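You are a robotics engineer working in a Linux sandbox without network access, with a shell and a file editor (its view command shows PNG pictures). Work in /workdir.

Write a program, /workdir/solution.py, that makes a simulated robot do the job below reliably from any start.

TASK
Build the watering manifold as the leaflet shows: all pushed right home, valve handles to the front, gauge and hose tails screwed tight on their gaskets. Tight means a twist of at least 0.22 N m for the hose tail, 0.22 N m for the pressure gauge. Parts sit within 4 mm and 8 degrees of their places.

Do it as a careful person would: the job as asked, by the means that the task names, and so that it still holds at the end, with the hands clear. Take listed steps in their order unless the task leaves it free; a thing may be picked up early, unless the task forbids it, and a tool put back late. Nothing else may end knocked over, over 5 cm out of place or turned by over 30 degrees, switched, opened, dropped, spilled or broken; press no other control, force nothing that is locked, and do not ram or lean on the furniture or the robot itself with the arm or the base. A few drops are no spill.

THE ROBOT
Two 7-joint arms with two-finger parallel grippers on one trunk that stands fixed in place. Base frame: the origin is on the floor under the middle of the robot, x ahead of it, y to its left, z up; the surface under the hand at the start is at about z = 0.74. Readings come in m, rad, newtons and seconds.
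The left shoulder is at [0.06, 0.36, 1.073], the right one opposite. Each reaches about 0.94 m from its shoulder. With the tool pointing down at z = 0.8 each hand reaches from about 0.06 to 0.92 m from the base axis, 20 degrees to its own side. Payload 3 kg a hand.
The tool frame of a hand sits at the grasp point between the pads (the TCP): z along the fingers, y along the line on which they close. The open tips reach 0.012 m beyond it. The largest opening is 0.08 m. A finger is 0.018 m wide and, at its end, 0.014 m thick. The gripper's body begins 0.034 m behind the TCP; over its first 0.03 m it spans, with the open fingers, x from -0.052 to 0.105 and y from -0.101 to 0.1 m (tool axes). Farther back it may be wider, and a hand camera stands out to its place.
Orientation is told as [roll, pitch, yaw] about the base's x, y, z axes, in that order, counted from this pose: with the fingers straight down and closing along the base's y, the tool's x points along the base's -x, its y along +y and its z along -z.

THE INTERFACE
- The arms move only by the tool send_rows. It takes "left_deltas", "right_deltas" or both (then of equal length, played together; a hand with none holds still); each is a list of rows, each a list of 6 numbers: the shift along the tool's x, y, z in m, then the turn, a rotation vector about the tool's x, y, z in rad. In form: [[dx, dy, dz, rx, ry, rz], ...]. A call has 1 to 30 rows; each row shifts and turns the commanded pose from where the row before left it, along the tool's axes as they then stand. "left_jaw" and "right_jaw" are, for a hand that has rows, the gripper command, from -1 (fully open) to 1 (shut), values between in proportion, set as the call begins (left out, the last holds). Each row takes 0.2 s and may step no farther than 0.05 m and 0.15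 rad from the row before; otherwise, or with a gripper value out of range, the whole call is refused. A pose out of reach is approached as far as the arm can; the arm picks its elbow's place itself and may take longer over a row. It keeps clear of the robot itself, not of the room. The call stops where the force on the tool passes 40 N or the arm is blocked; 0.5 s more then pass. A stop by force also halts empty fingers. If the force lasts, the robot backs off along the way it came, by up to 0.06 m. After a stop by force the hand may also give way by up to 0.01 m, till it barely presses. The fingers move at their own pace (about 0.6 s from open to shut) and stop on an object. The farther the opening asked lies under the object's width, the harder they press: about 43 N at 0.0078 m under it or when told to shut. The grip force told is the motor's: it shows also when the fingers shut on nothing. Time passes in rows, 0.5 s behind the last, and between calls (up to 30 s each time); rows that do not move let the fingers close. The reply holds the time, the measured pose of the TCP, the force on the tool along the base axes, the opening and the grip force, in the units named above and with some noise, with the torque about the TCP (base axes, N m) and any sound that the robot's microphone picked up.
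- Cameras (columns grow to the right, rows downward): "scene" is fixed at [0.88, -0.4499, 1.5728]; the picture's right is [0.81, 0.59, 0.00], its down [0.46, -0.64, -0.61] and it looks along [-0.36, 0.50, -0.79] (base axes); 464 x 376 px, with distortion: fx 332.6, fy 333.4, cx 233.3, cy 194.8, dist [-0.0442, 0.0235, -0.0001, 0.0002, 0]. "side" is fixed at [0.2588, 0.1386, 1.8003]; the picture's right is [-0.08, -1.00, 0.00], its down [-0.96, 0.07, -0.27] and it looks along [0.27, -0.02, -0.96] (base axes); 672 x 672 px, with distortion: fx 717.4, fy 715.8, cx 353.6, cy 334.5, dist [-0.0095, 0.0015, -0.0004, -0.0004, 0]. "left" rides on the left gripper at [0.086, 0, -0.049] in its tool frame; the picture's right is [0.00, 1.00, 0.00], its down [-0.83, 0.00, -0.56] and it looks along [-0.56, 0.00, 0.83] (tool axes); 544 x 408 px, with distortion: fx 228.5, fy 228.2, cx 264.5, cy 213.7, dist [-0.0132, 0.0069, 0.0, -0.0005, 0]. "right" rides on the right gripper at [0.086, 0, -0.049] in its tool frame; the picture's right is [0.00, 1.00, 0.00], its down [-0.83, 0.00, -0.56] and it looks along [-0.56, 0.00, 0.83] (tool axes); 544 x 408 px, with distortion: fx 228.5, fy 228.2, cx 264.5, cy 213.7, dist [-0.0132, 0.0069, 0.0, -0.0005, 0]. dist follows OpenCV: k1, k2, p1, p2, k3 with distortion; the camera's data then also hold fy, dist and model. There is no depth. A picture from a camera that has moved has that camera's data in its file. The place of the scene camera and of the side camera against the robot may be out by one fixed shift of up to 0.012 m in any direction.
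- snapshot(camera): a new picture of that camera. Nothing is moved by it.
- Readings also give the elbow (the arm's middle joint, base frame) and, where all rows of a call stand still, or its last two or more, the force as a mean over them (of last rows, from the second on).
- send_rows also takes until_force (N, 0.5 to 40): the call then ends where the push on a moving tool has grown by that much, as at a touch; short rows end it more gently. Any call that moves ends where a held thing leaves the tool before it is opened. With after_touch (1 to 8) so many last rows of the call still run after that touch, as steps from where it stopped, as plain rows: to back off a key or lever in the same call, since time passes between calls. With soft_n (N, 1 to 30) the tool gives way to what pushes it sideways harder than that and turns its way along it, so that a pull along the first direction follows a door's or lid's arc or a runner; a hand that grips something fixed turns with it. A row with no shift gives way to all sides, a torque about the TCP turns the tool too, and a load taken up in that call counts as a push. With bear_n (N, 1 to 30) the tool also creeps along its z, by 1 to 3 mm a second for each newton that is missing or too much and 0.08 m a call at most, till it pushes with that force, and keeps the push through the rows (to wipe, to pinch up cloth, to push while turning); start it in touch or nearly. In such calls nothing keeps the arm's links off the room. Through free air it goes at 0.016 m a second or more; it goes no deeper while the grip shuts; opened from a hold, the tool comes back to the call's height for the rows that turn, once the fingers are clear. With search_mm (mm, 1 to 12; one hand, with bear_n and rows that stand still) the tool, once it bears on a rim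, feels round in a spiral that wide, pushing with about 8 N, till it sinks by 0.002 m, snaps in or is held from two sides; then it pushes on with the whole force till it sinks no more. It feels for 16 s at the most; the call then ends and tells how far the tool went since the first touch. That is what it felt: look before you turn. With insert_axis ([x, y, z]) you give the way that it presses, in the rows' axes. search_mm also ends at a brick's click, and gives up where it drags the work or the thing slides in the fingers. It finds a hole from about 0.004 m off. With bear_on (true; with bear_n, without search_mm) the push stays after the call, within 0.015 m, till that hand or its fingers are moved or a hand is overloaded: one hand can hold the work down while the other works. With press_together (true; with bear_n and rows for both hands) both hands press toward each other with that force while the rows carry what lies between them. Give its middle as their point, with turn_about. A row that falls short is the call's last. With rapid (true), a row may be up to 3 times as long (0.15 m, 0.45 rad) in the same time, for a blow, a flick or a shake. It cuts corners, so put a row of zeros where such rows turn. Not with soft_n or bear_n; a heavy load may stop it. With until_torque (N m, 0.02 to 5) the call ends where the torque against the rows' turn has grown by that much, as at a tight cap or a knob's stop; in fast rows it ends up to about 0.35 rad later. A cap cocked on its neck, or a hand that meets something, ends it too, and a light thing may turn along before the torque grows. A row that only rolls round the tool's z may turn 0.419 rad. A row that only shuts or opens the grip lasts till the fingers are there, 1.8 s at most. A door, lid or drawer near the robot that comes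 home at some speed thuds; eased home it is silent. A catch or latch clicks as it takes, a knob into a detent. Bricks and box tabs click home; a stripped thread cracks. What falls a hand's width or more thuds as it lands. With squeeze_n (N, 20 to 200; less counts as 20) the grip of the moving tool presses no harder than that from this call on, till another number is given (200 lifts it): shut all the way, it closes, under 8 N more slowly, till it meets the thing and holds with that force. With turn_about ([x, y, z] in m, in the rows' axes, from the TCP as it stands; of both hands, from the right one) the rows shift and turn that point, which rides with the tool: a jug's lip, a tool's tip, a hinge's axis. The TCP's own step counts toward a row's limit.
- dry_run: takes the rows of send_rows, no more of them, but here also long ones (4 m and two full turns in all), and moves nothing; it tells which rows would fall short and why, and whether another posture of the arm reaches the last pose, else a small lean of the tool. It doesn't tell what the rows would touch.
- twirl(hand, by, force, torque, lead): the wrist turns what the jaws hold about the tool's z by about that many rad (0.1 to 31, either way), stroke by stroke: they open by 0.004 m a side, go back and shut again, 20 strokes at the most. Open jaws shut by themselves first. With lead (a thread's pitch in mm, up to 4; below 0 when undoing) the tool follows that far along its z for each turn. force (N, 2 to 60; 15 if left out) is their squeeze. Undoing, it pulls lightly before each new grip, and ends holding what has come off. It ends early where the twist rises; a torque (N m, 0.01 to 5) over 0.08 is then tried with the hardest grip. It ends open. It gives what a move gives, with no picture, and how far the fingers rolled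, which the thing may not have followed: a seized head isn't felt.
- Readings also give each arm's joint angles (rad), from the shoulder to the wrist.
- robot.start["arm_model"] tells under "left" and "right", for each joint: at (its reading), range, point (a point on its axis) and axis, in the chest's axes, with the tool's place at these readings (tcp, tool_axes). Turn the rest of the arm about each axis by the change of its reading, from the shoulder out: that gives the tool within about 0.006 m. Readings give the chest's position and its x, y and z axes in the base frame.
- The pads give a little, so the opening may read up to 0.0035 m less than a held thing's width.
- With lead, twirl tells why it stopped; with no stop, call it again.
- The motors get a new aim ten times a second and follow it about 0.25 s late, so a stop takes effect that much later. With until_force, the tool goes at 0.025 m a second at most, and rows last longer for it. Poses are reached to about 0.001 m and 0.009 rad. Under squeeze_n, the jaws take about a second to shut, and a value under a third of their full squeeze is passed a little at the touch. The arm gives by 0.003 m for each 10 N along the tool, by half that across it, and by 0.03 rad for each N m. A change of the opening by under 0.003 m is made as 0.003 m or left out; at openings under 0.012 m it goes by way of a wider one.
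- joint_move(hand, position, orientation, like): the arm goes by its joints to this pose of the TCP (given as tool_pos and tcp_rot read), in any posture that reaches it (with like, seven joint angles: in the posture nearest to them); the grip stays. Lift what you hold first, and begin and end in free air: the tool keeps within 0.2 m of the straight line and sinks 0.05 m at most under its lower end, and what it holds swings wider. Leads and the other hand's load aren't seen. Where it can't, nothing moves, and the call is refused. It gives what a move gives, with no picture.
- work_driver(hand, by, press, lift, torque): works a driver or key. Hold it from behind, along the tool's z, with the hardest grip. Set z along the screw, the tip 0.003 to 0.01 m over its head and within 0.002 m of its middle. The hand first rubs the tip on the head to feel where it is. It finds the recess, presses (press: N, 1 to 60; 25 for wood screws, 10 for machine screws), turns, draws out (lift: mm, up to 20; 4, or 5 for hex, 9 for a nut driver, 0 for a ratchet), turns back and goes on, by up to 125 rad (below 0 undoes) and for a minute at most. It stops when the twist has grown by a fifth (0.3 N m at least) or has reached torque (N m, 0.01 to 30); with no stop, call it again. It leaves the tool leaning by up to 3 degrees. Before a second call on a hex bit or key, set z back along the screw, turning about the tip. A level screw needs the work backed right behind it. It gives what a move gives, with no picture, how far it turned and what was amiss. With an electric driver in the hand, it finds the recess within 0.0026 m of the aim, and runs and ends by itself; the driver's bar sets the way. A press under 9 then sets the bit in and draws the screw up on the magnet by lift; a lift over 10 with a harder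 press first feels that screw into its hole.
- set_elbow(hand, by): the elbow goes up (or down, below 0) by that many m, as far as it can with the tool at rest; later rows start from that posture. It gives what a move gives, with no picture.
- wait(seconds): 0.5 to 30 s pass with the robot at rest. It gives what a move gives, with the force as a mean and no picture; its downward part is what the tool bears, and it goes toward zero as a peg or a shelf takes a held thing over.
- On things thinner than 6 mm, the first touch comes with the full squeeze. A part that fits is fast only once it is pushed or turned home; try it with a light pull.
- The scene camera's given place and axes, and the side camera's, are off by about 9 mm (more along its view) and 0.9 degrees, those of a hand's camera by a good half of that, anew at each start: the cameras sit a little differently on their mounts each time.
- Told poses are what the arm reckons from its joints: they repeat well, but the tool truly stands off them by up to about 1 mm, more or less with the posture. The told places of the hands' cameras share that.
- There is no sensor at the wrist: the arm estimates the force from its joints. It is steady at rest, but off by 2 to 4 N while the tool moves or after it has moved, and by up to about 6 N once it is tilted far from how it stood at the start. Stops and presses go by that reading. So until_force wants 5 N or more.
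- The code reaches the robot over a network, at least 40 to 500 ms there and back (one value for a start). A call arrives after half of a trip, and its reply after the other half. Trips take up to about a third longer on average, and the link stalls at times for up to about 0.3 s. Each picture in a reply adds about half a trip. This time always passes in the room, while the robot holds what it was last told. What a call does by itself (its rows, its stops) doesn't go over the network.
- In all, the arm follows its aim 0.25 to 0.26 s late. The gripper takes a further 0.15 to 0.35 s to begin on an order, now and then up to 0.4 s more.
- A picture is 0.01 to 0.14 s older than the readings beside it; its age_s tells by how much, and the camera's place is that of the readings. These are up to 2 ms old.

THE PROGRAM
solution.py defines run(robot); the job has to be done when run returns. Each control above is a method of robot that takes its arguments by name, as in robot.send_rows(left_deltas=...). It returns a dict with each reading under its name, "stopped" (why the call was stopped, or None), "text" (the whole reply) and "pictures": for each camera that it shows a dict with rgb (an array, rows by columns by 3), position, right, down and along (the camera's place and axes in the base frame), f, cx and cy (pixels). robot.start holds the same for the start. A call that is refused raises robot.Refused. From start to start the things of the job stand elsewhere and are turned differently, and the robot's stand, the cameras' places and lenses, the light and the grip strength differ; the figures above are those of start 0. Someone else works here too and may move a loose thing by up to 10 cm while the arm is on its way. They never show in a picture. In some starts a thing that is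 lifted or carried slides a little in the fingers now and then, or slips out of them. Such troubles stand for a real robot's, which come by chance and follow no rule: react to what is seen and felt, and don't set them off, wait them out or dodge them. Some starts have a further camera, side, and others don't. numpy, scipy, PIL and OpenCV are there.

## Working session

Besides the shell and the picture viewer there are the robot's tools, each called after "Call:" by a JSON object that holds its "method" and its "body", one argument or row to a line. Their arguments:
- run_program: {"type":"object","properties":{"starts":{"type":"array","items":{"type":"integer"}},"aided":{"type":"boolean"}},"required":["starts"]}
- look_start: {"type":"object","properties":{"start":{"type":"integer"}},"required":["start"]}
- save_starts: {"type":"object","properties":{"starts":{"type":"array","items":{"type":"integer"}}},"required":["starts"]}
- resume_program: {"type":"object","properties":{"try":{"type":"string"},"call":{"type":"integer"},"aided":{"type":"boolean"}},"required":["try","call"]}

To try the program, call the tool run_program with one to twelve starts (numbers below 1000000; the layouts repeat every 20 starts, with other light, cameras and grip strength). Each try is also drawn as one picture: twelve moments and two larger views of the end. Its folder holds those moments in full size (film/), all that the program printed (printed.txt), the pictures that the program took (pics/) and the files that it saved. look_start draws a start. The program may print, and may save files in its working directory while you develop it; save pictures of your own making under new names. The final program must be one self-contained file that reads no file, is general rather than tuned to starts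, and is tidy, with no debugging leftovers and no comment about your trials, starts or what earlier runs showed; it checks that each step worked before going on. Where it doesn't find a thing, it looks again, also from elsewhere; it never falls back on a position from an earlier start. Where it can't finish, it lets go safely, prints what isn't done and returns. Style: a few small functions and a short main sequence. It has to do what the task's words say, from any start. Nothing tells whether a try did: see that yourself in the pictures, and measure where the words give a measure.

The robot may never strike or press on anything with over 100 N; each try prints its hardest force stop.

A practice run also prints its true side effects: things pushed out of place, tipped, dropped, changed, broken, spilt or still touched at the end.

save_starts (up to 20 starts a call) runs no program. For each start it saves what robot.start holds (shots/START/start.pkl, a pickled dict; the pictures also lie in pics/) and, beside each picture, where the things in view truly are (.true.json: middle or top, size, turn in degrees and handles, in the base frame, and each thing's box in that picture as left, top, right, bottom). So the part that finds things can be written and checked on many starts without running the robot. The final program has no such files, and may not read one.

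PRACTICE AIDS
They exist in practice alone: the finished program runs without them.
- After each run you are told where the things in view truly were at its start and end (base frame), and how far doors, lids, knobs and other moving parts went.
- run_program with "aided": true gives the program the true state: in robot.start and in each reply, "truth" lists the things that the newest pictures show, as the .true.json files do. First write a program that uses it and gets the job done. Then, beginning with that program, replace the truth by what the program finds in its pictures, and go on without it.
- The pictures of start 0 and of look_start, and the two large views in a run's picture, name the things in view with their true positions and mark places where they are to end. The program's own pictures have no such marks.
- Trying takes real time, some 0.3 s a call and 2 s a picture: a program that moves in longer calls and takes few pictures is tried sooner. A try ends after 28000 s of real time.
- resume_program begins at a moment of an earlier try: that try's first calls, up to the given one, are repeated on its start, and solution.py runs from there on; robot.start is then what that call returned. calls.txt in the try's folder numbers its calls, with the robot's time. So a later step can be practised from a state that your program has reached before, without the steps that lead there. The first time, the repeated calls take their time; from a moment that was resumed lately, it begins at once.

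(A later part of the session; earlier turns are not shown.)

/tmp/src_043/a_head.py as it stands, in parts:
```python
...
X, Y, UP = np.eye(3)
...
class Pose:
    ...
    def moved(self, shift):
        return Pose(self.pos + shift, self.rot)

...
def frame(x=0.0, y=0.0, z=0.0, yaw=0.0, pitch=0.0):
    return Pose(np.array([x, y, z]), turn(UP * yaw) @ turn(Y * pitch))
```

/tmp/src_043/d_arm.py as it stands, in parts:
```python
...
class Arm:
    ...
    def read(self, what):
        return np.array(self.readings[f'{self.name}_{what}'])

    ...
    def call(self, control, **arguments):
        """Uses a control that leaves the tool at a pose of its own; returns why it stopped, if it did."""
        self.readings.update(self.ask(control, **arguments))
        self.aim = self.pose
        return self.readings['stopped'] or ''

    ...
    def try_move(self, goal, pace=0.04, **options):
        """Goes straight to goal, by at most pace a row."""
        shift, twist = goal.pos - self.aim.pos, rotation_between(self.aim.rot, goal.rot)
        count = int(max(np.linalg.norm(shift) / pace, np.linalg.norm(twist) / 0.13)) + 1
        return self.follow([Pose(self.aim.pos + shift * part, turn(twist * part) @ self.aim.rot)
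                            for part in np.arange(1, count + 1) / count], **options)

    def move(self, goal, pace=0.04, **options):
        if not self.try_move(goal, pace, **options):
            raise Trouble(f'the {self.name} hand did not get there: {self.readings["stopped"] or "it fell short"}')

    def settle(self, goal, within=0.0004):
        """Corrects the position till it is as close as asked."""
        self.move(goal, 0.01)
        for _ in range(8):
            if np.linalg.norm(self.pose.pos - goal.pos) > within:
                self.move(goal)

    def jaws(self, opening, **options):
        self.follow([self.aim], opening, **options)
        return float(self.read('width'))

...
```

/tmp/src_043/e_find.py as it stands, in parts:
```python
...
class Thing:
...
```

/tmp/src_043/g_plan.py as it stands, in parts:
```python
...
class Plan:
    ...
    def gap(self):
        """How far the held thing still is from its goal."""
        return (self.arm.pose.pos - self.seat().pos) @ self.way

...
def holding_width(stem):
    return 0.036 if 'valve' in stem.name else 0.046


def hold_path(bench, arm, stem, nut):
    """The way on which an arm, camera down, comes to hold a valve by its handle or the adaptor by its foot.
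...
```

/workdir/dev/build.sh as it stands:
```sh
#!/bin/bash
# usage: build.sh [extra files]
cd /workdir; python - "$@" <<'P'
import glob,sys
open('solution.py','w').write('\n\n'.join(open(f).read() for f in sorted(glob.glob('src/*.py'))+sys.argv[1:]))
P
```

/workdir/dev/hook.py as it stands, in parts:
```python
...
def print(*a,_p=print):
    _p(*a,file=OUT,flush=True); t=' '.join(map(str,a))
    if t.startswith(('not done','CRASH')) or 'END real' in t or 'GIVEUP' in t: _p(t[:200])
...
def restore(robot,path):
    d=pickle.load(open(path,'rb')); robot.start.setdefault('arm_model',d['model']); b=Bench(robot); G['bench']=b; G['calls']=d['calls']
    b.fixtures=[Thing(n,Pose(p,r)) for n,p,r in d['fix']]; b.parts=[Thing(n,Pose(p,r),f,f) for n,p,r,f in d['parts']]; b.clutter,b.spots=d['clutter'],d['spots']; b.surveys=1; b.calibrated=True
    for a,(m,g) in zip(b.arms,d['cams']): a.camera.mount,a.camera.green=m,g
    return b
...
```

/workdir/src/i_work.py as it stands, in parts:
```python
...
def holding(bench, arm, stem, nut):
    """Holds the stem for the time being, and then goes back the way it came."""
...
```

```bash
cd /workdir; cut -c1-300 runs/051_start24/full.txt
```

```text
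 909 #471     send_rows left [618.7 146.8 933. ] F [0.5, -0.8, 0.3] w 0.035 UNTIL 
SAY feel [618.7 146.8 933. ] [ 0.5 -0.8  0.3] [('blac', [0.618, 0.147, 0.905], -108.0, 0), ('blue', [0.607, 0.147, 0.879], -92.0, 0), ('hose', [0.618, 0.147, 0.936], 180.0, 0)]
SAY hold [617.7 146.9 933.1] [ 0.5 -0.9  0.9] [('blac', [0.617, 0.147, 0.905], -108.0, 0), ('blue', [0.607, 0.147, 0.879], -92.0, 0), ('hose', [0.618, 0.147, 0.936], 180.0, 0)]
SAY hold [617.6 146.7 933.1] [0.4 0.2 1.7] [('blac', [0.617, 0.147, 0.905], -108.0, 0), ('blue', [0.607, 0.147, 0.879], -92.0, 0), ('hose', [0.618, 0.146, 0.936], 180.0, 0)]
SAY hold [617.6 146.7 933.2] [0.  0.  1.7] [('blac', [0.618, 0.147, 0.905], -108.0, 0), ('blue', [0.607, 0.147, 0.879], -92.0, 0), ('hose', [0.618, 0.146, 0.936], 180.0, 0)]
SAY hold [617.6 146.7 933.2] [-0.1  0.7  1.6] [('blac', [0.617, 0.147, 0.905], -108.0, 0), ('blue', [0.607, 0.147, 0.879], -92.0, 0), ('hose', [0.618, 0.146, 0.936], 180.0, 0)]
SAY hold [617.6 146.7 933.1] [-0.1  0.1  1.7] [('blac', [0.617, 0.147, 0.905], -108.0, 0), ('blue', [0.607, 0.147, 0.879], -92.0, 0), ('hose', [0.618, 0.146, 0.936], 180.0, 0)]
SAY hold [617.7 146.7 933.2] [0.1 0.6 1.7] [('blac', [0.617, 0.147, 0.905], -108.0, 0), ('blue', [0.607, 0.147, 0.879], -92.0, 0), ('hose', [0.618, 0.146, 0.936], 180.0, 0)]
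SAY shut [617.8 147.1 933.1] [1.  2.4 2.5] [('blac', [0.618, 0.147, 0.905], -108.0, 0), ('blue', [0.607, 0.147, 0.879], -91.0, 0), ('hose', [0.618, 0.147, 0.936], 179.0, 0)]
 922 #480     twirl left [618.2 146.8 932.1] F [0.7, -0.5, 1.7] w 0.0543  {'fingers rolled': 3.997, 'strokes': 3}
SAY tw [618.2 146.8 932.1] [ 0.7 -0.5  1.7] [('blac', [0.618, 0.148, 0.905], -107.0, 0), ('blue', [0.607, 0.148, 0.879], -91.0, 0), ('hose', [0.618, 0.148, 0.935], -49.0, 0)]
 942 #480 END real 49
```

```bash
cd /workdir && for d in runs/0*; do n=$(cat $d/full.txt $d/printed.txt 2>/dev/null | grep -c "rose to the torque"); g=$(cat $d/full.txt $d/printed.txt 2>/dev/null | grep -c "let go gap.*lay_gasket"); if [ $n -gt 0 -o $g -gt 0 ]; then echo "$d tight $n lay $g"; fi; done; awk '/STEP 9 /,/STEP 13 /' runs/047_start2[12]/full.txt | grep -E "slide|UNTIL|pinch|gap" | cut -c1-120
```

```text
runs/021_start0 tight 2 lay 0
runs/028_start0 tight 4 lay 0
runs/040_start2 tight 0 lay 2
runs/040_start4 tight 0 lay 4
runs/041_start11 tight 0 lay 6
runs/041_start7 tight 0 lay 4
runs/041_start9 tight 4 lay 5
runs/043_start1 tight 3 lay 3
runs/043_start11 tight 2 lay 3
runs/043_start4 tight 1 lay 3
runs/043_start8 tight 4 lay 4
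runs/047_start21 tight 4 lay 4
runs/047_start22 tight 4 lay 4
runs/047_start24 tight 4 lay 4
runs/047_start26 tight 0 lay 3
 512 #266   v58 ring slide -1 w 0.0338 F 1.1
 526 #274     let go gap 6.6 lay_gasket
 532 #279     send_rows left [667.4 291.8 918.6] F [1.1, 1.2, -0.7] w 0.0288 UNTIL 
 565 #296   v61 ring slide -1 w 0.0338 F 1.3
 586 #311     let go gap 6.2 lay_gasket
 595 #318     send_rows left [667.9 197.2 918.6] F [0.9, 0.8, -2.3] w 0.0288 UNTIL 
 637 #339   v64 ring slide -1 w 0.0338 F 1.0
 656 #352     let go gap 6.5 lay_gasket
 662 #357     send_rows right [669.1 103.2 918.3] F [-0.2, 0.0, 1.5] w 0.0288 UNTIL 
 695 #374   v67 ring slide -1 w 0.0338 F 0.8
 708 #382     let go gap 5.9 lay_gasket
 717 #389     send_rows right [668.6   6.9 892.4] F [-0.8, -0.7, -0.2] w 0.0288 UNTIL 
 833 #439   v115 ring slide 0 w 0.0339 F 0.7
 846 #447     let go gap 6.1 lay_gasket
 852 #452     send_rows right [567.7  92.5 919.1] F [-2.1, 1.7, 1.4] w 0.0287 UNTIL 
 886 #471   v118 ring slide 0 w 0.0339 F 0.8
 898 #479     let go gap 6.3 lay_gasket
 911 #492     send_rows right [568.1  -1.  932. ] F [-2.8, 0.1, 0.7] w 0.0287 UNTIL 
 926 #504     send_rows right [568.1  -2.  928.3] F [-1.8, 0.8, 1.7] w 0.0287 UNTIL 
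 939 #511     send_rows right [567.   -1.8 919. ] F [-3.5, 1.1, 1.4] w 0.029 UNTIL 
 980 #537   v121 ring slide 0 w 0.0339 F 0.9
 996 #547     let go gap 6.7 lay_gasket
1009 #560     send_rows left [568.9 -97.4 919. ] F [-0.7, -0.7, 0.8] w 0.0287 UNTIL 
1037 #580   v124 ring slide -2 w 0.0339 F 0.6
1056 #595     let go gap 6.1 lay_gasket
1069 #608     send_rows left [ 568.3 -193.   892.9] F [-0.3, -2.1, -1.0] w 0.029 UNTIL 
```

```bash
cd /workdir; cat > /tmp/e1.py <<'P'
def rep(robot,tag):
    r=robot.r.snapshot(camera='scene'); T=r['truth']; a=G['bench'].arms[0]
    print('SAY',tag,a.pose.pos*1000,a.read('wrist_force'),[(t['name'][:4],t['centre'],t['yaw'],t['tilt']) for t in T if (abs(t['centre'][1]-0.148)<0.02 or t['centre'][2]<0.7)])
    return r
def main(robot):
    bench=restore(robot,'/workdir/runs/047_start24/state14.pkl'); arm=bench.arms[0]
    p=arm.pose; stem=[t for t in bench.parts if t.name=='blue valve'][0]
    rep(robot,'feel'); print('SAY',robot.start['text'][:700]); print('SAY',[t for t in robot.start['truth'] if 'gasket' in t['name']])
    h=bench.arms[1]; nut=Thing('hose tail',frame(0.618,0.1468,0.9065))
    cost,path=hold_path(bench,h,stem,nut)
    for pose, pace in zip(path, (0.04, 0.03, 0.02, 0.02, 0.01, 0.01)):
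        h.move(pose, pace, opening=holding_width(stem)); rep(robot,'hold')
    h.jaws(0); rep(robot,'shut')
    arm.call('twirl',hand='left',by=4,force=20,torque=0.3,lead=1.8); rep(robot,'tw')
P
dev/build.sh dev/hook.py /tmp/e1.py
```

```text
(no output)
```

Call:
{"method": "resume_program", "body": {
  "try": "047_start24",
  "call": 524,
  "aided": true
}}

```text
start 24: the program ran to its end; ended at 947 s after 18 calls; force stops 0; side effects: mf valve blue is still touched; picture: runs/052_start24/film.png
truly, at the start (base frame, m): white riser middle [0.624, 0.365, 0.775], turned 35.0 degrees; red outlet valve middle [0.714, 0.268, 0.778], turned 163.0 degrees; black gasket middle [0.52, 0.236, 0.761], turned -88.0 degrees; white riser middle [0.755, 0.092, 0.775], turned -179.0 degrees; blue outlet valve middle [0.692, 0.377, 0.778], turned 166.0 degrees; black gasket middle [0.523, 0.171, 0.761], turned -88.0 degrees; white riser middle [0.393, 0.142, 0.775], turned -83.0 degrees; yellow outlet valve middle [0.417, 0.23, 0.778], turned -86.0 degrees; black gasket middle [0.525, 0.106, 0.761], turned -88.0 degrees; white riser middle [0.46, 0.317, 0.775], turned 35.0 degrees; threaded adaptor middle [0.356, 0.065, 0.765], turned -55.0 degrees; black gasket middle [0.528, 0.041, 0.761], turned -88.0 degrees; grey stop end middle [0.729, 0.031, 0.754], turned 69.0 degrees; hose tail middle [0.449, 0.064, 0.761], turned -100.0 degrees; hose tail middle [0.517, -0.079, 0.754], turned 7.0 degrees; hose tail middle [0.365, -0.111, 0.754], turned -162.0 degrees
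truly, at the end (base frame, m): white riser middle [0.618, 0.243, 0.83], turned 0.0 degrees; red outlet valve middle [0.608, 0.243, 0.879], turned -90.0 degrees; black gasket middle [0.903, 0.497, 0.758], turned -120.0 degrees; white riser middle [0.618, -0.042, 0.83], turned 165.0 degrees; blue outlet valve middle [0.607, 0.148, 0.88], turned -91.0 degrees; black gasket middle [0.618, 0.053, 0.905], turned -135.0 degrees; white riser middle [0.618, 0.053, 0.83], turned -112.0 degrees; yellow outlet valve middle [0.607, 0.052, 0.879], turned -89.0 degrees; black gasket middle [0.618, 0.242, 0.905], turned -79.0 degrees; white riser middle [0.618, 0.148, 0.83], turned 26.0 degrees; threaded adaptor middle [0.618, -0.042, 0.866], turned -54.0 degrees; black gasket middle [0.618, -0.042, 0.879], turned -105.0 degrees; grey stop end middle [0.618, -0.109, 0.776], turned 180.0 degrees; hose tail middle [0.618, 0.243, 0.928], turned -97.0 degrees; hose tail middle [0.618, 0.148, 0.935], turned -50.0 degrees; hose tail middle [0.365, -0.111, 0.754], turned -162.0 degrees
 946 #475 END real 57
```

```bash
cd /workdir; cut -c1-600 runs/052_start24/full.txt
```

```text
SAY feel [617.6 146.9 932.9] [ 0.2 -0.2  1.2] [('blac', [0.623, 0.154, 0.905], -98.0, 5), ('blue', [0.607, 0.149, 0.879], -97.0, 1), ('whit', [0.618, 0.147, 0.83], 24.0, 0), ('hose', [0.618, 0.147, 0.936], 179.0, 1)]
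SAY t: 915.6
left_tool_pos: [0.6176, 0.1469, 0.9329]
left_tcp_rot: [-0.003, -0.003, -0.78]
left_wrist_force: [0.2, -0.2, 1.2]
left_torque: [0.11, -0.02, -0.01]
left_width: 0.0349
left_grip_force: 41.6
left_joint angles: [0.182, 0.319, 0.19, 2.028, -0.075, 0.799, -0.365]
left_elbow: [0.2299, 0.313, 1.348]
right_tool_pos: [0.329, -0.56, 1.0786]
right_tcp_rot: [-0.002, -0.002, -0.002]
right_wrist_force: [0.0, 1.3, 0.0]
right_torque: [-0.15, -0.01, 0.03]
right_width: 0.0508
right_grip_force: 0.0
right_joint angles: [-0.56, -0.689, -0.072, 2.686, -0.051, 1.141, -0.593]
right_elbow: [-0.06, -0.2919, 1.3689]
left joints allow a turn about the tool's z of: [3.84, -2.618]
chest position: [0.0, -0.0004, 1
SAY [{'name': 'black gasket', 'centre': [0.623, 0.154, 0.905], 'size': [0.034, 0.034, 0.004], 'yaw': -98.0, 'tilt': 4, 'foot_top_z': [0.902, 0.909]}, {'name': 'black gasket', 'centre': [0.618, 0.053, 0.905], 'size': [0.034, 0.034, 0.004], 'yaw': -135.0, 'tilt': 0, 'foot_top_z': [0.903, 0.907]}, {'name': 'black gasket', 'centre': [0.618, 0.242, 0.905], 'size': [0.034, 0.034, 0.004], 'yaw': -79.0, 'tilt': 0, 'foot_top_z': [0.903, 0.906]}, {'name': 'black gasket', 'centre': [0.618, -0.042, 0.879], 'size': [0.034, 0.034, 0.004], 'yaw': -105.0, 'tilt': 0, 'foot_top_z': [0.877, 0.88]}]
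SAY hold [617.9 146.6 932.7] [-0.4 -1.8  1.7] [('blac', [0.623, 0.153, 0.906], -97.0, 6), ('blue', [0.607, 0.148, 0.879], -97.0, 1), ('whit', [0.618, 0.147, 0.83], 24.0, 0), ('hose', [0.618, 0.146, 0.936], 179.0, 1)]
SAY hold [617.9 146.7 932.7] [-0.4 -1.5  1.9] [('blac', [0.623, 0.153, 0.906], -97.0, 6), ('blue', [0.607, 0.148, 0.879], -97.0, 1), ('whit', [0.618, 0.147, 0.83], 24.0, 0), ('hose', [0.618, 0.146, 0.936], 179.0, 1)]
SAY hold [617.8 146.7 932.7] [-0.3 -1.3  1.1] [('blac', [0.623, 0.153, 0.906], -97.0, 6), ('blue', [0.607, 0.148, 0.879], -97.0, 1), ('whit', [0.618, 0.147, 0.83], 24.0, 0), ('hose', [0.618, 0.146, 0.936], 179.0, 1)]
SAY hold [617.8 146.8 932.7] [-0.7 -1.7  0.7] [('blac', [0.623, 0.153, 0.906], -97.0, 6), ('blue', [0.607, 0.148, 0.879], -97.0, 1), ('whit', [0.618, 0.147, 0.83], 23.0, 0), ('hose', [0.618, 0.146, 0.936], 179.0, 1)]
SAY hold [617.9 146.7 932.7] [-0.6 -1.7  0.8] [('blac', [0.623, 0.153, 0.906], -97.0, 6), ('blue', [0.607, 0.148, 0.879], -97.0, 1), ('whit', [0.618, 0.147, 0.83], 23.0, 0), ('hose', [0.618, 0.146, 0.936], 179.0, 1)]
SAY hold [617.8 146.8 932.7] [-0.6 -1.5  0.5] [('blac', [0.623, 0.153, 0.906], -97.0, 6), ('blue', [0.607, 0.148, 0.879], -97.0, 1), ('whit', [0.618, 0.147, 0.83], 23.0, 0), ('hose', [0.618, 0.146, 0.936], 179.0, 1)]
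SAY shut [618.  147.3 932.9] [0.4 1.2 1.3] [('blac', [0.626, 0.156, 0.905], -94.0, 6), ('blue', [0.607, 0.147, 0.879], -91.0, 1), ('whit', [0.618, 0.147, 0.83], 24.0, 0), ('hose', [0.618, 0.147, 0.936], 179.0, 1)]
 927 #475     twirl left [618.3 146.5 931.7] F [1.1, -1.5, 0.4] w 0.0543  {'heard': 'thud', 'fingers rolled': 3.997, 'strokes': 3}
SAY tw [618.3 146.5 931.7] [ 1.1 -1.5  0.4] [('blue', [0.607, 0.148, 0.88], -91.0, 0), ('whit', [0.618, 0.148, 0.83], 26.0, 1), ('hose', [0.618, 0.148, 0.935], -50.0, 0)]
 946 #475 END real 57
```

```bash
cd /workdir; cat > /tmp/e1.py <<'P'
def rep(robot,tag):
    r=robot.r.snapshot(camera='scene'); T=r['truth']; a=G['bench'].arms[0]
    print('SAY',tag,a.pose.pos*1000,a.read('wrist_force'),[(t['name'][:4],t['centre'],t['yaw'],t['tilt']) for t in T if (abs(t['centre'][1]-0.148)<0.02 or t['centre'][2]<0.7)])
    return r
def main(robot):
    bench=restore(robot,'/workdir/runs/047_start24/state14.pkl'); arm=bench.arms[0]
    p=arm.pose; stem=[t for t in bench.parts if t.name=='blue valve'][0]
    rep(robot,'begin')
    goal=Pose(np.array([0.618,0.1468,0.938]),p.rot)
    for k in range(1,9):
        ok=arm.try_move(goal.moved(-UP*0.001*k),0.004,until_force=7); rep(robot,'feel'); 
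        if not ok: break
    print('SAY',arm.readings['text'][:900],arm.readings['stopped'])
P
dev/build.sh dev/hook.py /tmp/e1.py
```

```text
(no output)
```

Call:
{"method": "resume_program", "body": {
  "try": "047_start24",
  "call": 523,
  "aided": true
}}

```text
start 24: the program ran to its end; ended at 922 s after 17 calls; force stops 0; side effects: mf tail is still touched; picture: runs/053_start24/film.png
truly, at the start (base frame, m): white riser middle [0.624, 0.365, 0.775], turned 35.0 degrees; red outlet valve middle [0.714, 0.268, 0.778], turned 163.0 degrees; black gasket middle [0.52, 0.236, 0.761], turned -88.0 degrees; white riser middle [0.755, 0.092, 0.775], turned -179.0 degrees; blue outlet valve middle [0.692, 0.377, 0.778], turned 166.0 degrees; black gasket middle [0.523, 0.171, 0.761], turned -88.0 degrees; white riser middle [0.393, 0.142, 0.775], turned -83.0 degrees; yellow outlet valve middle [0.417, 0.23, 0.778], turned -86.0 degrees; black gasket middle [0.525, 0.106, 0.761], turned -88.0 degrees; white riser middle [0.46, 0.317, 0.775], turned 35.0 degrees; threaded adaptor middle [0.356, 0.065, 0.765], turned -55.0 degrees; black gasket middle [0.528, 0.041, 0.761], turned -88.0 degrees; grey stop end middle [0.729, 0.031, 0.754], turned 69.0 degrees; hose tail middle [0.449, 0.064, 0.761], turned -100.0 degrees; hose tail middle [0.517, -0.079, 0.754], turned 7.0 degrees; hose tail middle [0.365, -0.111, 0.754], turned -162.0 degrees
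truly, at the end (base frame, m): white riser middle [0.618, 0.243, 0.83], turned 0.0 degrees; red outlet valve middle [0.608, 0.243, 0.879], turned -90.0 degrees; black gasket middle [0.619, 0.146, 0.905], turned -99.0 degrees; white riser middle [0.618, -0.042, 0.83], turned 165.0 degrees; blue outlet valve middle [0.607, 0.148, 0.879], turned -97.0 degrees; black gasket middle [0.618, 0.053, 0.905], turned -135.0 degrees; white riser middle [0.618, 0.053, 0.83], turned -112.0 degrees; yellow outlet valve middle [0.607, 0.052, 0.879], turned -89.0 degrees; black gasket middle [0.618, 0.242, 0.905], turned -79.0 degrees; white riser middle [0.618, 0.147, 0.83], turned 22.0 degrees; threaded adaptor middle [0.618, -0.042, 0.866], turned -54.0 degrees; black gasket middle [0.618, -0.042, 0.879], turned -105.0 degrees; grey stop end middle [0.618, -0.109, 0.776], turned 180.0 degrees; hose tail middle [0.618, 0.243, 0.928], turned -97.0 degrees; hose tail middle [0.618, 0.146, 0.936], turned 179.0 degrees; hose tail middle [0.365, -0.111, 0.754], turned -162.0 degrees
 922 #474 END real 10
```

```bash
cd /workdir; cut -c1-600 runs/053_start24/full.txt
```

```text
SAY begin [618.  145.8 938.6] [-0.7 -1.4  1. ] [('blac', [0.619, 0.148, 0.905], -103.0, 0), ('blue', [0.607, 0.148, 0.879], -92.0, 0), ('whit', [0.618, 0.147, 0.83], 16.0, 0), ('hose', [0.618, 0.146, 0.942], 180.0, 0)]
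SAY feel [618.1 147.7 936.5] [-0.4 -0.7  0. ] [('blac', [0.619, 0.148, 0.905], -103.0, 0), ('blue', [0.607, 0.148, 0.879], -92.0, 0), ('whit', [0.618, 0.147, 0.83], 16.0, 0), ('hose', [0.618, 0.147, 0.94], 180.0, 0)]
SAY feel [617.9 147.3 935.5] [ 0.1 -0.8  0.2] [('blac', [0.619, 0.148, 0.905], -103.0, 0), ('blue', [0.607, 0.148, 0.879], -92.0, 0), ('whit', [0.618, 0.147, 0.83], 16.0, 0), ('hose', [0.618, 0.147, 0.938], 180.0, 0)]
SAY feel [617.6 146.3 935.5] [ 0.  -0.7  1. ] [('blac', [0.619, 0.148, 0.905], -103.0, 0), ('blue', [0.607, 0.148, 0.879], -92.0, 0), ('whit', [0.618, 0.147, 0.83], 16.0, 0), ('hose', [0.618, 0.146, 0.939], 180.0, 0)]
SAY feel [617.8 147.  933.4] [ 0.6 -1.1  0.4] [('blac', [0.618, 0.147, 0.905], -99.0, 1), ('blue', [0.607, 0.149, 0.88], -97.0, 1), ('whit', [0.618, 0.148, 0.83], 22.0, 1), ('hose', [0.618, 0.147, 0.937], 179.0, 1)]
SAY feel [617.8 146.7 933.2] [ 0.3 -0.9  0.8] [('blac', [0.618, 0.147, 0.905], -99.0, 1), ('blue', [0.607, 0.149, 0.879], -97.0, 1), ('whit', [0.618, 0.148, 0.83], 22.0, 1), ('hose', [0.618, 0.147, 0.936], 179.0, 1)]
SAY feel [618.2 146.6 932.9] [ 0.1 -1.2  3.2] [('blac', [0.619, 0.147, 0.905], -99.0, 1), ('blue', [0.607, 0.148, 0.879], -97.0, 1), ('whit', [0.618, 0.147, 0.83], 22.0, 0), ('hose', [0.618, 0.146, 0.936], 179.0, 1)]
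SAY feel [618.5 146.3 932.9] [-0.2 -0.9  5.7] [('blac', [0.619, 0.146, 0.905], -99.0, 1), ('blue', [0.607, 0.148, 0.879], -97.0, 1), ('whit', [0.618, 0.147, 0.83], 22.0, 1), ('hose', [0.618, 0.146, 0.936], 179.0, 1)]
SAY feel [618.2 146.4 932.9] [-0.4 -0.6  9.2] [('blac', [0.619, 0.146, 0.905], -99.0, 0), ('blue', [0.607, 0.148, 0.879], -97.0, 0), ('whit', [0.618, 0.147, 0.83], 22.0, 0), ('hose', [0.618, 0.146, 0.936], 179.0, 0)]
SAY t: 921.6
left_tool_pos: [0.6182, 0.1464, 0.9329]
left_tcp_rot: [-0.003, -0.007, -0.78]
left_wrist_force: [-0.4, -0.6, 9.2]
left_torque: [-0.05, -0.04, -0.04]
left_width: 0.035
left_grip_force: 42.0
left_joint angles: [0.182, 0.319, 0.19, 2.03, -0.075, 0.794, -0.367]
left_elbow: [0.2301, 0.313, 1.3481]
right_tool_pos: [0.3288, -0.5601, 1.0786]
right_tcp_rot: [-0.002, -0.002, -0.002]
right_wrist_force: [0.0, 0.8, 0.1]
right_torque: [-0.11, 0.0, 0.03]
right_width: 0.0508
right_grip_force: 0.0
right_joint angles: [-0.56, -0.689, -0.072, 2.686, -0.051, 1.141, -0.593]
right_elbow: [-0.06, -0.2919, 1.3689]
left joints allow a turn about the tool's z of: [3.84, -2.618]
chest position: [-0.0002, -0.0004, 1.073]
chest axes: [[1.0, 0.0, 0.0002], [0.0, 1.0, 0.0], [-0.0002, 0.0, 1.0]] None
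 922 #474 END real 10
```

```bash
cd /workdir; cat > /tmp/e1.py <<'P'
def rep(robot,tag):
    r=robot.r.snapshot(camera='scene'); T=r['truth']; a=G['bench'].arms[0]
    print('SAY',tag,a.pose.pos*1000,a.read('wrist_force'),*['%s %d %d %d y%d t%d |'%(t['name'][:4],*np.round(np.array(t['centre'])*1000),t['yaw'],t['tilt']) for t in T if (abs(t['centre'][1]-0.148)<0.02 or t['centre'][2]<0.7)])
    return r
def main(robot):
    bench=restore(robot,'/workdir/runs/047_start24/state14.pkl'); arm=bench.arms[0]
    p=arm.pose; rep(robot,'begin')
    for off in [(0,0),(0,0),(0,-1),(1,0),(0,1),(-1,0),(0,-2),(2,0),(0,2),(-2,0),(0,0),(0,0)]:
        goal=Pose(np.array([0.618+off[0]/1000,0.1485+off[1]/1000,0.938]),p.rot); arm.settle(goal)
        arm.try_move(goal.moved(-UP*0.0115),0.004,until_force=7); rep(robot,'feel %s'%(off,))
        a=arm.aim; arm.try_move(a@frame(yaw=-1.0)); ok=arm.try_move(arm.aim.moved(UP*0.008),0.002,until_force=7); rep(robot,'   undo %s'%ok)
        if not ok: break
        arm.move(goal.moved(UP*0.004))
P
dev/build.sh dev/hook.py /tmp/e1.py
```

```text
(no output)
```

Call:
{"method": "resume_program", "body": {
  "try": "047_start24",
  "call": 523,
  "aided": true
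}}

```text
start 24: the program ran to its end; ended at 1052 s after 131 calls; force stops 0; side effects: mf tail is still touched; picture: runs/054_start24/film.png
truly, at the start (base frame, m): white riser middle [0.624, 0.365, 0.775], turned 35.0 degrees; red outlet valve middle [0.714, 0.268, 0.778], turned 163.0 degrees; black gasket middle [0.52, 0.236, 0.761], turned -88.0 degrees; white riser middle [0.755, 0.092, 0.775], turned -179.0 degrees; blue outlet valve middle [0.692, 0.377, 0.778], turned 166.0 degrees; black gasket middle [0.523, 0.171, 0.761], turned -88.0 degrees; white riser middle [0.393, 0.142, 0.775], turned -83.0 degrees; yellow outlet valve middle [0.417, 0.23, 0.778], turned -86.0 degrees; black gasket middle [0.525, 0.106, 0.761], turned -88.0 degrees; white riser middle [0.46, 0.317, 0.775], turned 35.0 degrees; threaded adaptor middle [0.356, 0.065, 0.765], turned -55.0 degrees; black gasket middle [0.528, 0.041, 0.761], turned -88.0 degrees; grey stop end middle [0.729, 0.031, 0.754], turned 69.0 degrees; hose tail middle [0.449, 0.064, 0.761], turned -100.0 degrees; hose tail middle [0.517, -0.079, 0.754], turned 7.0 degrees; hose tail middle [0.365, -0.111, 0.754], turned -162.0 degrees
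truly, at the end (base frame, m): white riser middle [0.618, 0.243, 0.83], turned 0.0 degrees; red outlet valve middle [0.608, 0.243, 0.879], turned -90.0 degrees; black gasket middle [0.618, 0.148, 0.914], turned -78.0 degrees; white riser middle [0.618, -0.042, 0.83], turned 165.0 degrees; blue outlet valve middle [0.608, 0.144, 0.888], turned -71.0 degrees; black gasket middle [0.618, 0.053, 0.905], turned -135.0 degrees; white riser middle [0.618, 0.053, 0.83], turned -112.0 degrees; yellow outlet valve middle [0.607, 0.052, 0.879], turned -89.0 degrees; black gasket middle [0.618, 0.242, 0.905], turned -79.0 degrees; white riser middle [0.618, 0.148, 0.83], turned 179.0 degrees; threaded adaptor middle [0.618, -0.042, 0.866], turned -54.0 degrees; black gasket middle [0.618, -0.042, 0.879], turned -105.0 degrees; grey stop end middle [0.618, -0.109, 0.776], turned 180.0 degrees; hose tail middle [0.618, 0.243, 0.928], turned -97.0 degrees; hose tail middle [0.618, 0.148, 0.945], turned -179.0 degrees; hose tail middle [0.365, -0.111, 0.754], turned -162.0 degrees
1052 #572 END real 176
```

```bash
cd /workdir; grep SAY runs/054_start24/full.txt | cut -c1-300
```

```text
SAY begin [618.  145.8 938.6] [-0.7 -1.4  1. ] blac 619 148 905 y-103 t0 | blue 607 148 879 y-92 t0 | whit 618 147 830 y16 t0 | hose 618 146 942 y180 t0 |
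SAY feel (0, 0) [618.  148.4 933. ] [ 0.6 -0.7  1. ] blac 617 148 905 y-100 t0 | blue 607 149 879 y-93 t0 | whit 618 148 830 y16 t0 | hose 618 148 936 y180 t0 |
SAY    undo True [618.4 148.5 940.4] [ 0.4 -1.2 -1.6] blac 618 148 912 y-43 t0 | blue 612 139 886 y-35 t0 | whit 618 148 830 y38 t1 | hose 618 148 943 y-123 t0 |
SAY feel (0, 0) [618.5 148.2 932.8] [ 0.  -1.3  1. ] blac 618 148 905 y-100 t0 | blue 607 148 879 y-93 t0 | whit 618 148 830 y37 t0 | hose 618 148 936 y180 t0 |
SAY    undo True [618.1 148.5 940.7] [-0.4 -1.4  0. ] blac 618 148 913 y-43 t0 | blue 612 139 887 y-35 t0 | whit 618 148 830 y51 t0 | hose 618 148 944 y-123 t0 |
SAY feel (0, -1) [618.2 147.6 933. ] [-0.1 -0.5  0.7] blac 618 147 905 y-100 t0 | blue 607 148 879 y-92 t0 | whit 618 147 830 y50 t0 | hose 618 147 936 y-180 t0 |
SAY    undo True [618.2 148.3 940.6] [-0.4 -0.1 -0.3] blac 618 147 912 y-43 t0 | blue 612 139 887 y-36 t0 | whit 618 148 830 y53 t0 | hose 618 148 944 y-123 t0 |
SAY feel (1, 0) [618.9 148.9 932.9] [-0.5 -2.8 -0.1] blac 618 149 905 y-100 t1 | blue 608 149 879 y-93 t1 | whit 618 148 830 y53 t1 | hose 619 149 936 y180 t1 |
SAY    undo True [619.4 148.7 940.6] [-0.7 -1.2 -1.1] blac 619 148 913 y-43 t1 | blue 613 139 887 y-35 t1 | whit 618 148 830 y72 t1 | hose 620 149 944 y-123 t1 |
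SAY feel (0, 1) [618.7 149.  932.7] [-0.2 -1.4  1.4] blac 618 149 905 y-100 t1 | blue 608 149 879 y-93 t1 | whit 618 148 830 y74 t1 | hose 619 149 936 y180 t1 |
SAY    undo True [618.  149.6 940.9] [-0.4 -1.4 -1. ] blac 618 149 913 y-42 t1 | blue 612 140 887 y-35 t1 | whit 618 148 830 y90 t1 | hose 618 149 944 y-123 t1 |
SAY feel (-1, 0) [617.  148.6 932.7] [ 1.5 -1.7  1.4] blac 617 148 905 y-100 t0 | blue 606 149 879 y-93 t0 | whit 618 148 830 y90 t1 | hose 617 148 936 y180 t0 |
SAY    undo True [616.7 148.8 940.1] [ 0.6 -0.5 -0.6] blac 617 148 912 y-43 t1 | blue 611 139 887 y-36 t1 | whit 618 148 830 y98 t1 | hose 617 148 944 y-123 t1 |
SAY feel (0, -2) [618.6 146.1 932.8] [ 0.9 -0.5  0. ] blac 618 146 905 y-100 t1 | blue 607 147 879 y-93 t1 | whit 618 147 830 y93 t1 | hose 619 146 936 y180 t1 |
SAY    undo True [617.7 146.9 940.1] [-0.3  3.  -1.2] blac 617 146 912 y-43 t0 | blue 612 138 887 y-35 t0 | whit 618 147 830 y138 t1 | hose 618 147 944 y-123 t0 |
SAY feel (2, 0) [620.2 148.1 932.8] [-1.2 -2.8  0.6] blac 619 148 905 y-100 t1 | blue 609 149 880 y-93 t1 | whit 618 148 830 y135 t1 | hose 620 148 937 y180 t1 |
SAY    undo True [620.4 150.  940.5] [-1.9 -3.1 -1.2] blac 620 149 913 y-43 t2 | blue 613 140 888 y-36 t2 | whit 618 148 830 y135 t1 | hose 621 150 944 y-123 t2 |
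SAY feel (0, 2) [617.9 150.9 932.6] [ 0.4 -4.2  1.6] blac 617 150 905 y-89 t1 | blue 607 148 879 y-82 t1 | whit 618 148 830 y135 t1 | hose 618 151 936 y180 t1 |
SAY    undo True [618.9 151.3 941.2] [-0.9 -1.6  0.5] blac 617 147 905 y-77 t0 | blue 608 144 879 y-70 t0 | whit 618 148 830 y135 t0 | hose 619 151 945 y-123 t1 |
SAY feel (-2, 0) [616.3 148.6 932.5] [ 1.1 -0.8  1.1] blac 616 149 905 y-77 t1 | blue 607 144 879 y-70 t1 | whit 618 148 830 y135 t1 | hose 616 148 936 y-179 t1 |
SAY    undo True [616.5 148.3 940.2] [-0.2 -0.8 -0.9] blac 616 148 913 y-21 t1 | blue 615 138 887 y-13 t1 | whit 618 148 830 y152 t1 | hose 617 148 944 y-122 t1 |
SAY feel (0, 0) [617.6 148.4 932.3] [-0.3 -1.6  1.6] blac 618 148 905 y-77 t0 | blue 608 144 879 y-70 t0 | whit 618 148 830 y152 t0 | hose 618 148 936 y-179 t0 |
SAY    undo True [617.4 148.4 940.1] [ 0.3 -0.5 -0.5] blac 617 148 912 y-21 t0 | blue 615 137 887 y-14 t0 | whit 618 148 830 y162 t0 | hose 617 148 944 y-122 t0 |
SAY feel (0, 0) [618.3 147.9 932. ] [-0.6 -1.1  0.6] blac 618 148 905 y-78 t0 | blue 608 144 879 y-71 t0 | whit 618 148 830 y163 t0 | hose 618 148 936 y-180 t0 |
SAY    undo True [617.9 148.4 940.2] [ 0.2 -1.8  0.1] blac 618 148 913 y-21 t0 | blue 616 138 887 y-14 t0 | whit 618 148 830 y179 t1 | hose 618 148 944 y-122 t0 |
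```

```bash
cd /workdir; cat > /tmp/e1.py <<'P'
def rep(robot,tag):
    r=robot.r.snapshot(camera='scene'); T=r['truth']; a=G['bench'].arms[0]
    print('SAY',tag,a.pose.pos*1000,a.read('wrist_force'),*['%s %d %d %d y%d t%d |'%(t['name'][:4],*np.round(np.array(t['centre'])*1000),t['yaw'],t['tilt']) for t in T if (abs(t['centre'][1]-0.148)<0.02 or t['centre'][2]<0.7)])
    return r
def main(robot):
    bench=restore(robot,'/workdir/runs/047_start24/state14.pkl'); arm=bench.arms[0]; h=bench.arms[1]
    p=arm.pose; rep(robot,'begin'); stem=[t for t in bench.parts if t.name=='blue valve'][0]; nut=Thing('hose tail',frame(0.618,0.1468,0.9065))
    for off in [(0,-1.3),(0,0),(1.5,0),(0,1.5),(-1.5,0),(0,-2.5),(2.5,0),(0,3.5)]:
        goal=Pose(np.array([0.618+off[0]/1000,0.1483+off[1]/1000,0.9365]),p.rot); arm.settle(goal.moved(UP*0.002)); arm.settle(goal); rep(robot,'over %s'%(off,))
        arm.jaws(0.039); rep(robot,'   loose')
        arm.move(Pose(np.array([0.618,0.1483,0.933]),p.rot)); arm.jaws(0); rep(robot,'   shut')
        with holding(bench,h,stem,nut):
            rep(robot,'   held')
            for k in range(3):
                arm.try_move(arm.aim@frame(yaw=-1.0)); ok=arm.try_move(arm.aim.moved(UP*0.008),0.002,until_force=5); rep(robot,'   undo %s'%ok)
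                if ok: break
        if not ok: break
        arm.move(goal.moved(UP*0.006))
P
dev/build.sh dev/hook.py /tmp/e1.py
```

```text
(no output)
```

Call:
{"method": "resume_program", "body": {
  "try": "047_start24",
  "call": 523,
  "aided": true
}}

```text
start 24: the program ran to its end; ended at 1227 s after 311 calls; force stops 0; side effects: none; picture: runs/055_start24/film.png
truly, at the start (base frame, m): white riser middle [0.624, 0.365, 0.775], turned 35.0 degrees; red outlet valve middle [0.714, 0.268, 0.778], turned 163.0 degrees; black gasket middle [0.52, 0.236, 0.761], turned -88.0 degrees; white riser middle [0.755, 0.092, 0.775], turned -179.0 degrees; blue outlet valve middle [0.692, 0.377, 0.778], turned 166.0 degrees; black gasket middle [0.523, 0.171, 0.761], turned -88.0 degrees; white riser middle [0.393, 0.142, 0.775], turned -83.0 degrees; yellow outlet valve middle [0.417, 0.23, 0.778], turned -86.0 degrees; black gasket middle [0.525, 0.106, 0.761], turned -88.0 degrees; white riser middle [0.46, 0.317, 0.775], turned 35.0 degrees; threaded adaptor middle [0.356, 0.065, 0.765], turned -55.0 degrees; black gasket middle [0.528, 0.041, 0.761], turned -88.0 degrees; grey stop end middle [0.729, 0.031, 0.754], turned 69.0 degrees; hose tail middle [0.449, 0.064, 0.761], turned -100.0 degrees; hose tail middle [0.517, -0.079, 0.754], turned 7.0 degrees; hose tail middle [0.365, -0.111, 0.754], turned -162.0 degrees
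truly, at the end (base frame, m): white riser middle [0.618, 0.243, 0.83], turned 0.0 degrees; red outlet valve middle [0.608, 0.243, 0.879], turned -90.0 degrees; black gasket middle [0.619, 0.148, 0.905], turned -90.0 degrees; white riser middle [0.618, -0.042, 0.83], turned 165.0 degrees; blue outlet valve middle [0.607, 0.148, 0.879], turned -91.0 degrees; black gasket middle [0.618, 0.053, 0.905], turned -135.0 degrees; white riser middle [0.618, 0.053, 0.83], turned -112.0 degrees; yellow outlet valve middle [0.607, 0.052, 0.879], turned -89.0 degrees; black gasket middle [0.618, 0.242, 0.905], turned -79.0 degrees; white riser middle [0.618, 0.148, 0.83], turned 15.0 degrees; threaded adaptor middle [0.618, -0.042, 0.866], turned -54.0 degrees; black gasket middle [0.618, -0.042, 0.879], turned -105.0 degrees; grey stop end middle [0.618, -0.109, 0.776], turned 180.0 degrees; hose tail middle [0.618, 0.243, 0.928], turned -97.0 degrees; hose tail middle [0.752, -0.002, 0.755], turned 100.0 degrees; hose tail middle [0.365, -0.111, 0.754], turned -162.0 degrees
1227 #730 END real 372
```

```bash
cd /workdir; grep -E "SAY|CRASH" runs/055_start24/full.txt | cut -c1-300
```

```text
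SAY begin [618.  145.8 938.6] [-0.7 -1.4  1. ] blac 619 148 905 y-103 t0 | blue 607 148 879 y-92 t0 | whit 618 147 830 y16 t0 | hose 618 146 942 y180 t0 |
SAY over (0, -1.3) [618.  147.  936.7] [ 0.  -1.3 -0.6] blac 619 148 905 y-103 t0 | blue 607 148 879 y-92 t0 | whit 618 147 830 y16 t0 | hose 618 147 940 y180 t0 |
SAY    loose [618.  147.  936.7] [ 0.  -0.9 -0.3] blac 618 147 905 y-103 t0 | blue 607 148 879 y-92 t0 | whit 618 147 830 y16 t0 | hose 618 147 936 y-180 t0 |
SAY    shut [618.1 148.1 932.8] [ 0.6 -0.9  1.4] blac 618 147 905 y-103 t0 | blue 607 148 879 y-92 t0 | whit 618 147 830 y16 t0 | hose 618 148 936 y-180 t0 |
SAY    held [617.9 148.  932.7] [-0.2 -1.5  0.9] blac 618 147 905 y-103 t0 | blue 607 148 879 y-92 t0 | whit 618 147 830 y16 t0 | hose 618 148 936 y-180 t0 |
SAY    undo True [618.3 148.4 940.8] [-0.3 -1.3  0.7] blac 617 148 905 y-100 t0 | blue 607 149 880 y-89 t0 | whit 618 148 830 y17 t2 | hose 617 148 944 y-170 t0 |
SAY over (0, 0) [618.1 148.7 936.8] [-0.1 -1.1  1.3] blac 618 148 905 y-101 t0 | blue 607 148 879 y-90 t0 | whit 618 148 830 y16 t0 | hose 617 149 940 y133 t0 |
SAY    loose [617.9 148.4 936.6] [ 0.2 -1.4  1.5] blac 618 148 905 y-104 t0 | blue 607 148 879 y-92 t0 | whit 618 148 830 y14 t0 | hose 618 148 936 y131 t0 |
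SAY    shut [617.7 148.6 933. ] [ 0.1 -0.8  2.2] blac 618 148 905 y-104 t0 | blue 607 148 879 y-92 t0 | whit 618 148 830 y14 t0 | hose 618 148 936 y132 t0 |
SAY    held [617.7 149.  933. ] [ 0.5 -0.7  2.2] blac 618 148 905 y-104 t0 | blue 607 148 879 y-91 t0 | whit 618 148 830 y14 t0 | hose 618 148 936 y132 t0 |
SAY    undo False [617.4 148.9 934.7] [ 0.5 -1.9 -0.4] blac 618 148 906 y-102 t0 | blue 607 149 881 y-90 t0 | whit 618 148 830 y15 t1 | hose 617 149 938 y135 t0 |
SAY    undo False [618.  148.5 936.5] [ 0.5 -2.   0.6] blac 618 148 907 y-101 t0 | blue 607 148 881 y-88 t0 | whit 618 148 830 y15 t1 | hose 618 149 939 y138 t0 |
SAY    undo True [617.6 148.9 943.6] [ 0.6 -1.2  0.3] blac 618 148 907 y-101 t0 | blue 608 148 881 y-88 t0 | whit 618 148 830 y15 t0 | hose 617 149 946 y-165 t0 |
SAY over (1.5, 0) [619.2 148.3 936.6] [-0.1 -2.4  0.4] blac 618 147 905 y-101 t0 | blue 607 148 879 y-89 t0 | whit 618 148 830 y15 t0 | hose 620 148 939 y24 t0 |
SAY    loose [619.2 148.3 936.6] [ 0.  -2.3  0.6] blac 618 148 905 y-95 t0 | blue 607 147 879 y-88 t0 | whit 618 148 830 y16 t0 | hose 618 148 936 y24 t0 |
SAY    shut [618.4 148.4 933. ] [ 0.6 -0.6  0.8] blac 619 148 905 y-95 t0 | blue 607 148 879 y-88 t0 | whit 618 148 830 y16 t0 | hose 618 148 936 y24 t0 |
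SAY    held [618.2 148.8 933.1] [0.  0.  1.2] blac 618 149 905 y-97 t0 | blue 607 149 879 y-90 t0 | whit 618 148 830 y15 t0 | hose 618 149 936 y23 t0 |
SAY    undo False [618.1 148.3 934.2] [-0.5 -1.2  1.9] blac 618 147 906 y-99 t0 | blue 607 148 880 y-90 t0 | whit 618 148 830 y15 t0 | hose 618 148 937 y25 t0 |
SAY    undo True [618.3 148.2 942. ] [-0.1 -0.5  0.3] blac 618 147 906 y-99 t0 | blue 607 147 880 y-90 t0 | whit 618 147 830 y15 t0 | hose 618 148 945 y83 t0 |
SAY over (0, 1.5) [617.9 149.5 937.1] [ 0.8 -2.1  1. ] blac 618 148 905 y-99 t0 | blue 607 148 879 y-89 t0 | whit 618 148 830 y16 t0 | hose 617 150 940 y-31 t0 |
SAY    loose [617.8 149.5 937.1] [ 0.7 -1.6  0.4] blac 618 147 905 y-100 t0 | blue 607 148 879 y-93 t0 | whit 618 148 830 y12 t0 | hose 618 148 936 y-31 t0 |
SAY    shut [617.8 148.4 932.7] [-0.2 -0.4  1.1] blac 618 148 905 y-100 t0 | blue 607 149 879 y-93 t0 | whit 618 148 830 y12 t0 | hose 618 148 936 y-31 t0 |
SAY    held [617.8 148.4 932.7] [ 1.3 -0.8  1.1] blac 618 148 905 y-98 t0 | blue 607 148 879 y-91 t0 | whit 618 147 830 y12 t0 | hose 618 148 936 y-31 t0 |
SAY    undo False [618.4 148.5 933.1] [ 0.8 -1.2  0.8] blac 617 148 906 y-95 t0 | blue 607 147 880 y-88 t0 | whit 618 148 830 y16 t0 | hose 617 148 937 y-23 t0 |
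SAY    undo True [618.3 148.2 941.3] [ 0.8 -0.9 -0.4] blac 618 147 906 y-95 t0 | blue 607 147 880 y-88 t0 | whit 618 147 830 y16 t0 | hose 618 147 945 y35 t0 |
SAY over (-1.5, 0) [616.6 148.2 936.4] [-0.1 -0.6  1. ] blac 618 147 905 y-95 t0 | blue 607 147 879 y-88 t0 | whit 618 147 830 y16 t0 | hose 616 149 940 y-79 t1 |
SAY    loose [616.9 148.4 936.3] [ 0.5 -0.8  0.6] blac 618 148 905 y-95 t0 | blue 607 147 879 y-88 t0 | whit 618 148 830 y16 t0 | hose 618 148 936 y-81 t0 |
SAY    shut [618.  148.1 932.7] [-0.1 -0.7  1.2] blac 618 148 905 y-95 t0 | blue 607 147 879 y-88 t0 | whit 618 148 830 y16 t0 | hose 618 148 936 y-80 t0 |
SAY    held [618.  148.7 932.7] [0.7 0.2 0.9] blac 618 149 905 y-95 t0 | blue 607 148 879 y-88 t0 | whit 618 148 830 y16 t0 | hose 618 149 936 y-81 t0 |
SAY    undo False [618.1 148.7 933.7] [ 0.5 -1.1  0.6] blac 617 148 906 y-95 t1 | blue 606 148 880 y-88 t1 | whit 618 148 830 y15 t1 | hose 617 148 937 y-79 t1 |
SAY    undo True [618.1 148.5 941.3] [ 0.8 -0.3  0.9] blac 617 148 906 y-95 t1 | blue 607 147 880 y-88 t1 | whit 618 147 830 y16 t0 | hose 618 147 945 y-21 t0 |
SAY over (0, -2.5) [618.  146.  936.6] [-0.1 -0.8  0.5] blac 618 147 905 y-95 t0 | blue 607 147 879 y-88 t0 | whit 618 147 830 y16 t0 | hose 617 147 940 y-135 t1 |
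SAY    loose [617.9 145.8 936.6] [-0.1 -1.   1.4] blac 618 148 905 y-90 t0 | blue 607 147 879 y-89 t0 | whit 618 148 830 y16 t0 | hose 618 148 936 y-136 t0 |
SAY    shut [617.8 147.8 933.2] [ 0.5 -1.5  1.6] blac 618 148 905 y-90 t0 | blue 607 147 879 y-89 t0 | whit 618 148 830 y16 t0 | hose 618 147 936 y-136 t0 |
SAY    held [617.9 148.3 933.3] [0.6 1.  1.7] blac 618 148 905 y-90 t0 | blue 607 148 879 y-90 t0 | whit 618 148 830 y15 t0 | hose 618 148 936 y-136 t0 |
SAY    undo False [617.6 148.4 934.2] [ 0.8 -0.3  1. ] blac 618 147 906 y-88 t0 | blue 607 148 880 y-90 t0 | whit 618 148 830 y15 t1 | hose 618 148 937 y-134 t0 |
SAY    undo True [617.4 148.  942.2] [ 0.1 -0.7  1.7] blac 619 147 906 y-88 t0 | blue 607 148 880 y-90 t0 | whit 618 148 830 y15 t0 | hose 618 148 945 y-77 t0 |
SAY over (2.5, 0) [620.6 148.5 936.2] [-0.2 -1.   0.6] blac 618 148 905 y-89 t0 | blue 607 147 879 y-90 t0 | whit 618 147 830 y15 t0 | hose 621 148 939 y168 t0 |
SAY    loose [620.6 148.7 936.3] [ 0.  -1.2  0.4] blac 618 148 905 y-89 t0 | blue 607 147 879 y-90 t0 | whit 618 147 830 y15 t0 |
SAY    shut [618.  148.7 933.7] [ 1.4 -0.4 -0.3] blac 618 148 905 y-89 t0 | blue 607 147 879 y-90 t0 | whit 618 147 830 y15 t0 |
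SAY    held [618.  148.7 933.5] [-0.2 -0.9  1. ] blac 618 148 905 y-90 t0 | blue 607 148 879 y-91 t0 | whit 618 147 830 y15 t0 |
SAY    undo True [618.5 148.8 941.6] [ 0.7 -0.7  1.2] blac 618 148 905 y-90 t0 | blue 607 148 879 y-91 t0 | whit 618 148 830 y15 t0 |
SAY over (0, 3.5) [618.2 151.9 936.4] [-0.4 -0.7  0. ] blac 619 148 905 y-90 t0 | blue 607 148 879 y-91 t0 | whit 618 148 830 y15 t0 |
SAY    loose [618.2 151.9 936.5] [-0.2 -0.6  0.1] blac 619 148 905 y-90 t0 | blue 607 148 879 y-91 t0 | whit 618 148 830 y15 t0 |
SAY    shut [618.  148.  932.5] [ 0.2 -0.8  1.4] blac 619 148 905 y-90 t0 | blue 607 148 879 y-91 t0 | whit 618 148 830 y15 t0 |
SAY    held [617.7 147.9 932.8] [ 0.5 -0.1 -0.2] blac 619 148 905 y-90 t0 | blue 607 148 879 y-91 t0 | whit 618 148 830 y15 t0 |
SAY    undo True [617.5 148.3 940.6] [-0.6 -0.9 -0.8] blac 619 148 905 y-90 t0 | blue 607 148 879 y-91 t0 | whit 618 148 830 y15 t0 |
```

```bash
cd /workdir; cat > dev/catch.py <<'P'
def get(robot):
    T=robot.r.snapshot(camera='scene')['truth']; o={}
    for t in T:
        if abs(t['centre'][1]-0.148)<0.02 and abs(t['centre'][0]-0.618)<0.03: o[t['name'][:4]]=t
    return o
def main(robot):
    bench=restore(robot,'/workdir/runs/047_start24/state14.pkl'); arm=bench.arms[0]; h=bench.arms[1]; rng=np.random.default_rng(SEED)
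    p=arm.pose; stem=[t for t in bench.parts if t.name=='blue valve'][0]; nut=Thing('hose tail',frame(0.618,0.1468,0.9065))
    with holding(bench,h,stem,nut):
        for n in range(COUNT):
            mode=MODES[n%len(MODES)]; off=rng.normal(0,0.0008,2); h.jaws(0.026)
            goal=Pose(np.array([0.618+off[0],0.1483+off[1],0.938]),p.rot); arm.move(goal,0.01); arm.move(goal)
            if mode=='B': h.jaws(0)
            a=get(robot); arm.try_move(goal.moved(-UP*0.0115),0.004,until_force=7); b=get(robot); q=arm.pose.pos
            if 'blac' not in b or 'blac' not in a or 'hose' not in b: print('SAY LOST',mode,a,b); return
            d=lambda k:(b[k]['yaw']-a[k]['yaw']+180)%360-180 if k in a and k in b else 0
            e=(np.array(b['blac']['centre'])-b['hose']['centre'])*1000
            print('SAY',n,mode,(q-[0.618,0.1483,0.933])*1000,'valve %d riser %d ring %d'%(d('blue'),d('whit'),d('blac')),e,'t',b['blac']['tilt'],arm.read('wrist_force'))
            if np.abs(e[:2]).max()>3: print('SAY GLITCH',mode); return
            h.jaws(0)
            for k in range(5):
                arm.try_move(arm.aim@frame(yaw=-0.35)); ok=arm.try_move(arm.aim.moved(UP*0.008),0.002,until_force=7)
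                if ok: break
            if not ok: print('SAY stuck'); return
            arm.move(goal.moved(UP*0.004))
P
echo "SEED=0; COUNT=60; MODES='AB'" > /tmp/cfg2.py; dev/build.sh dev/hook.py /tmp/cfg2.py dev/catch.py
```

```text
(no output)
```

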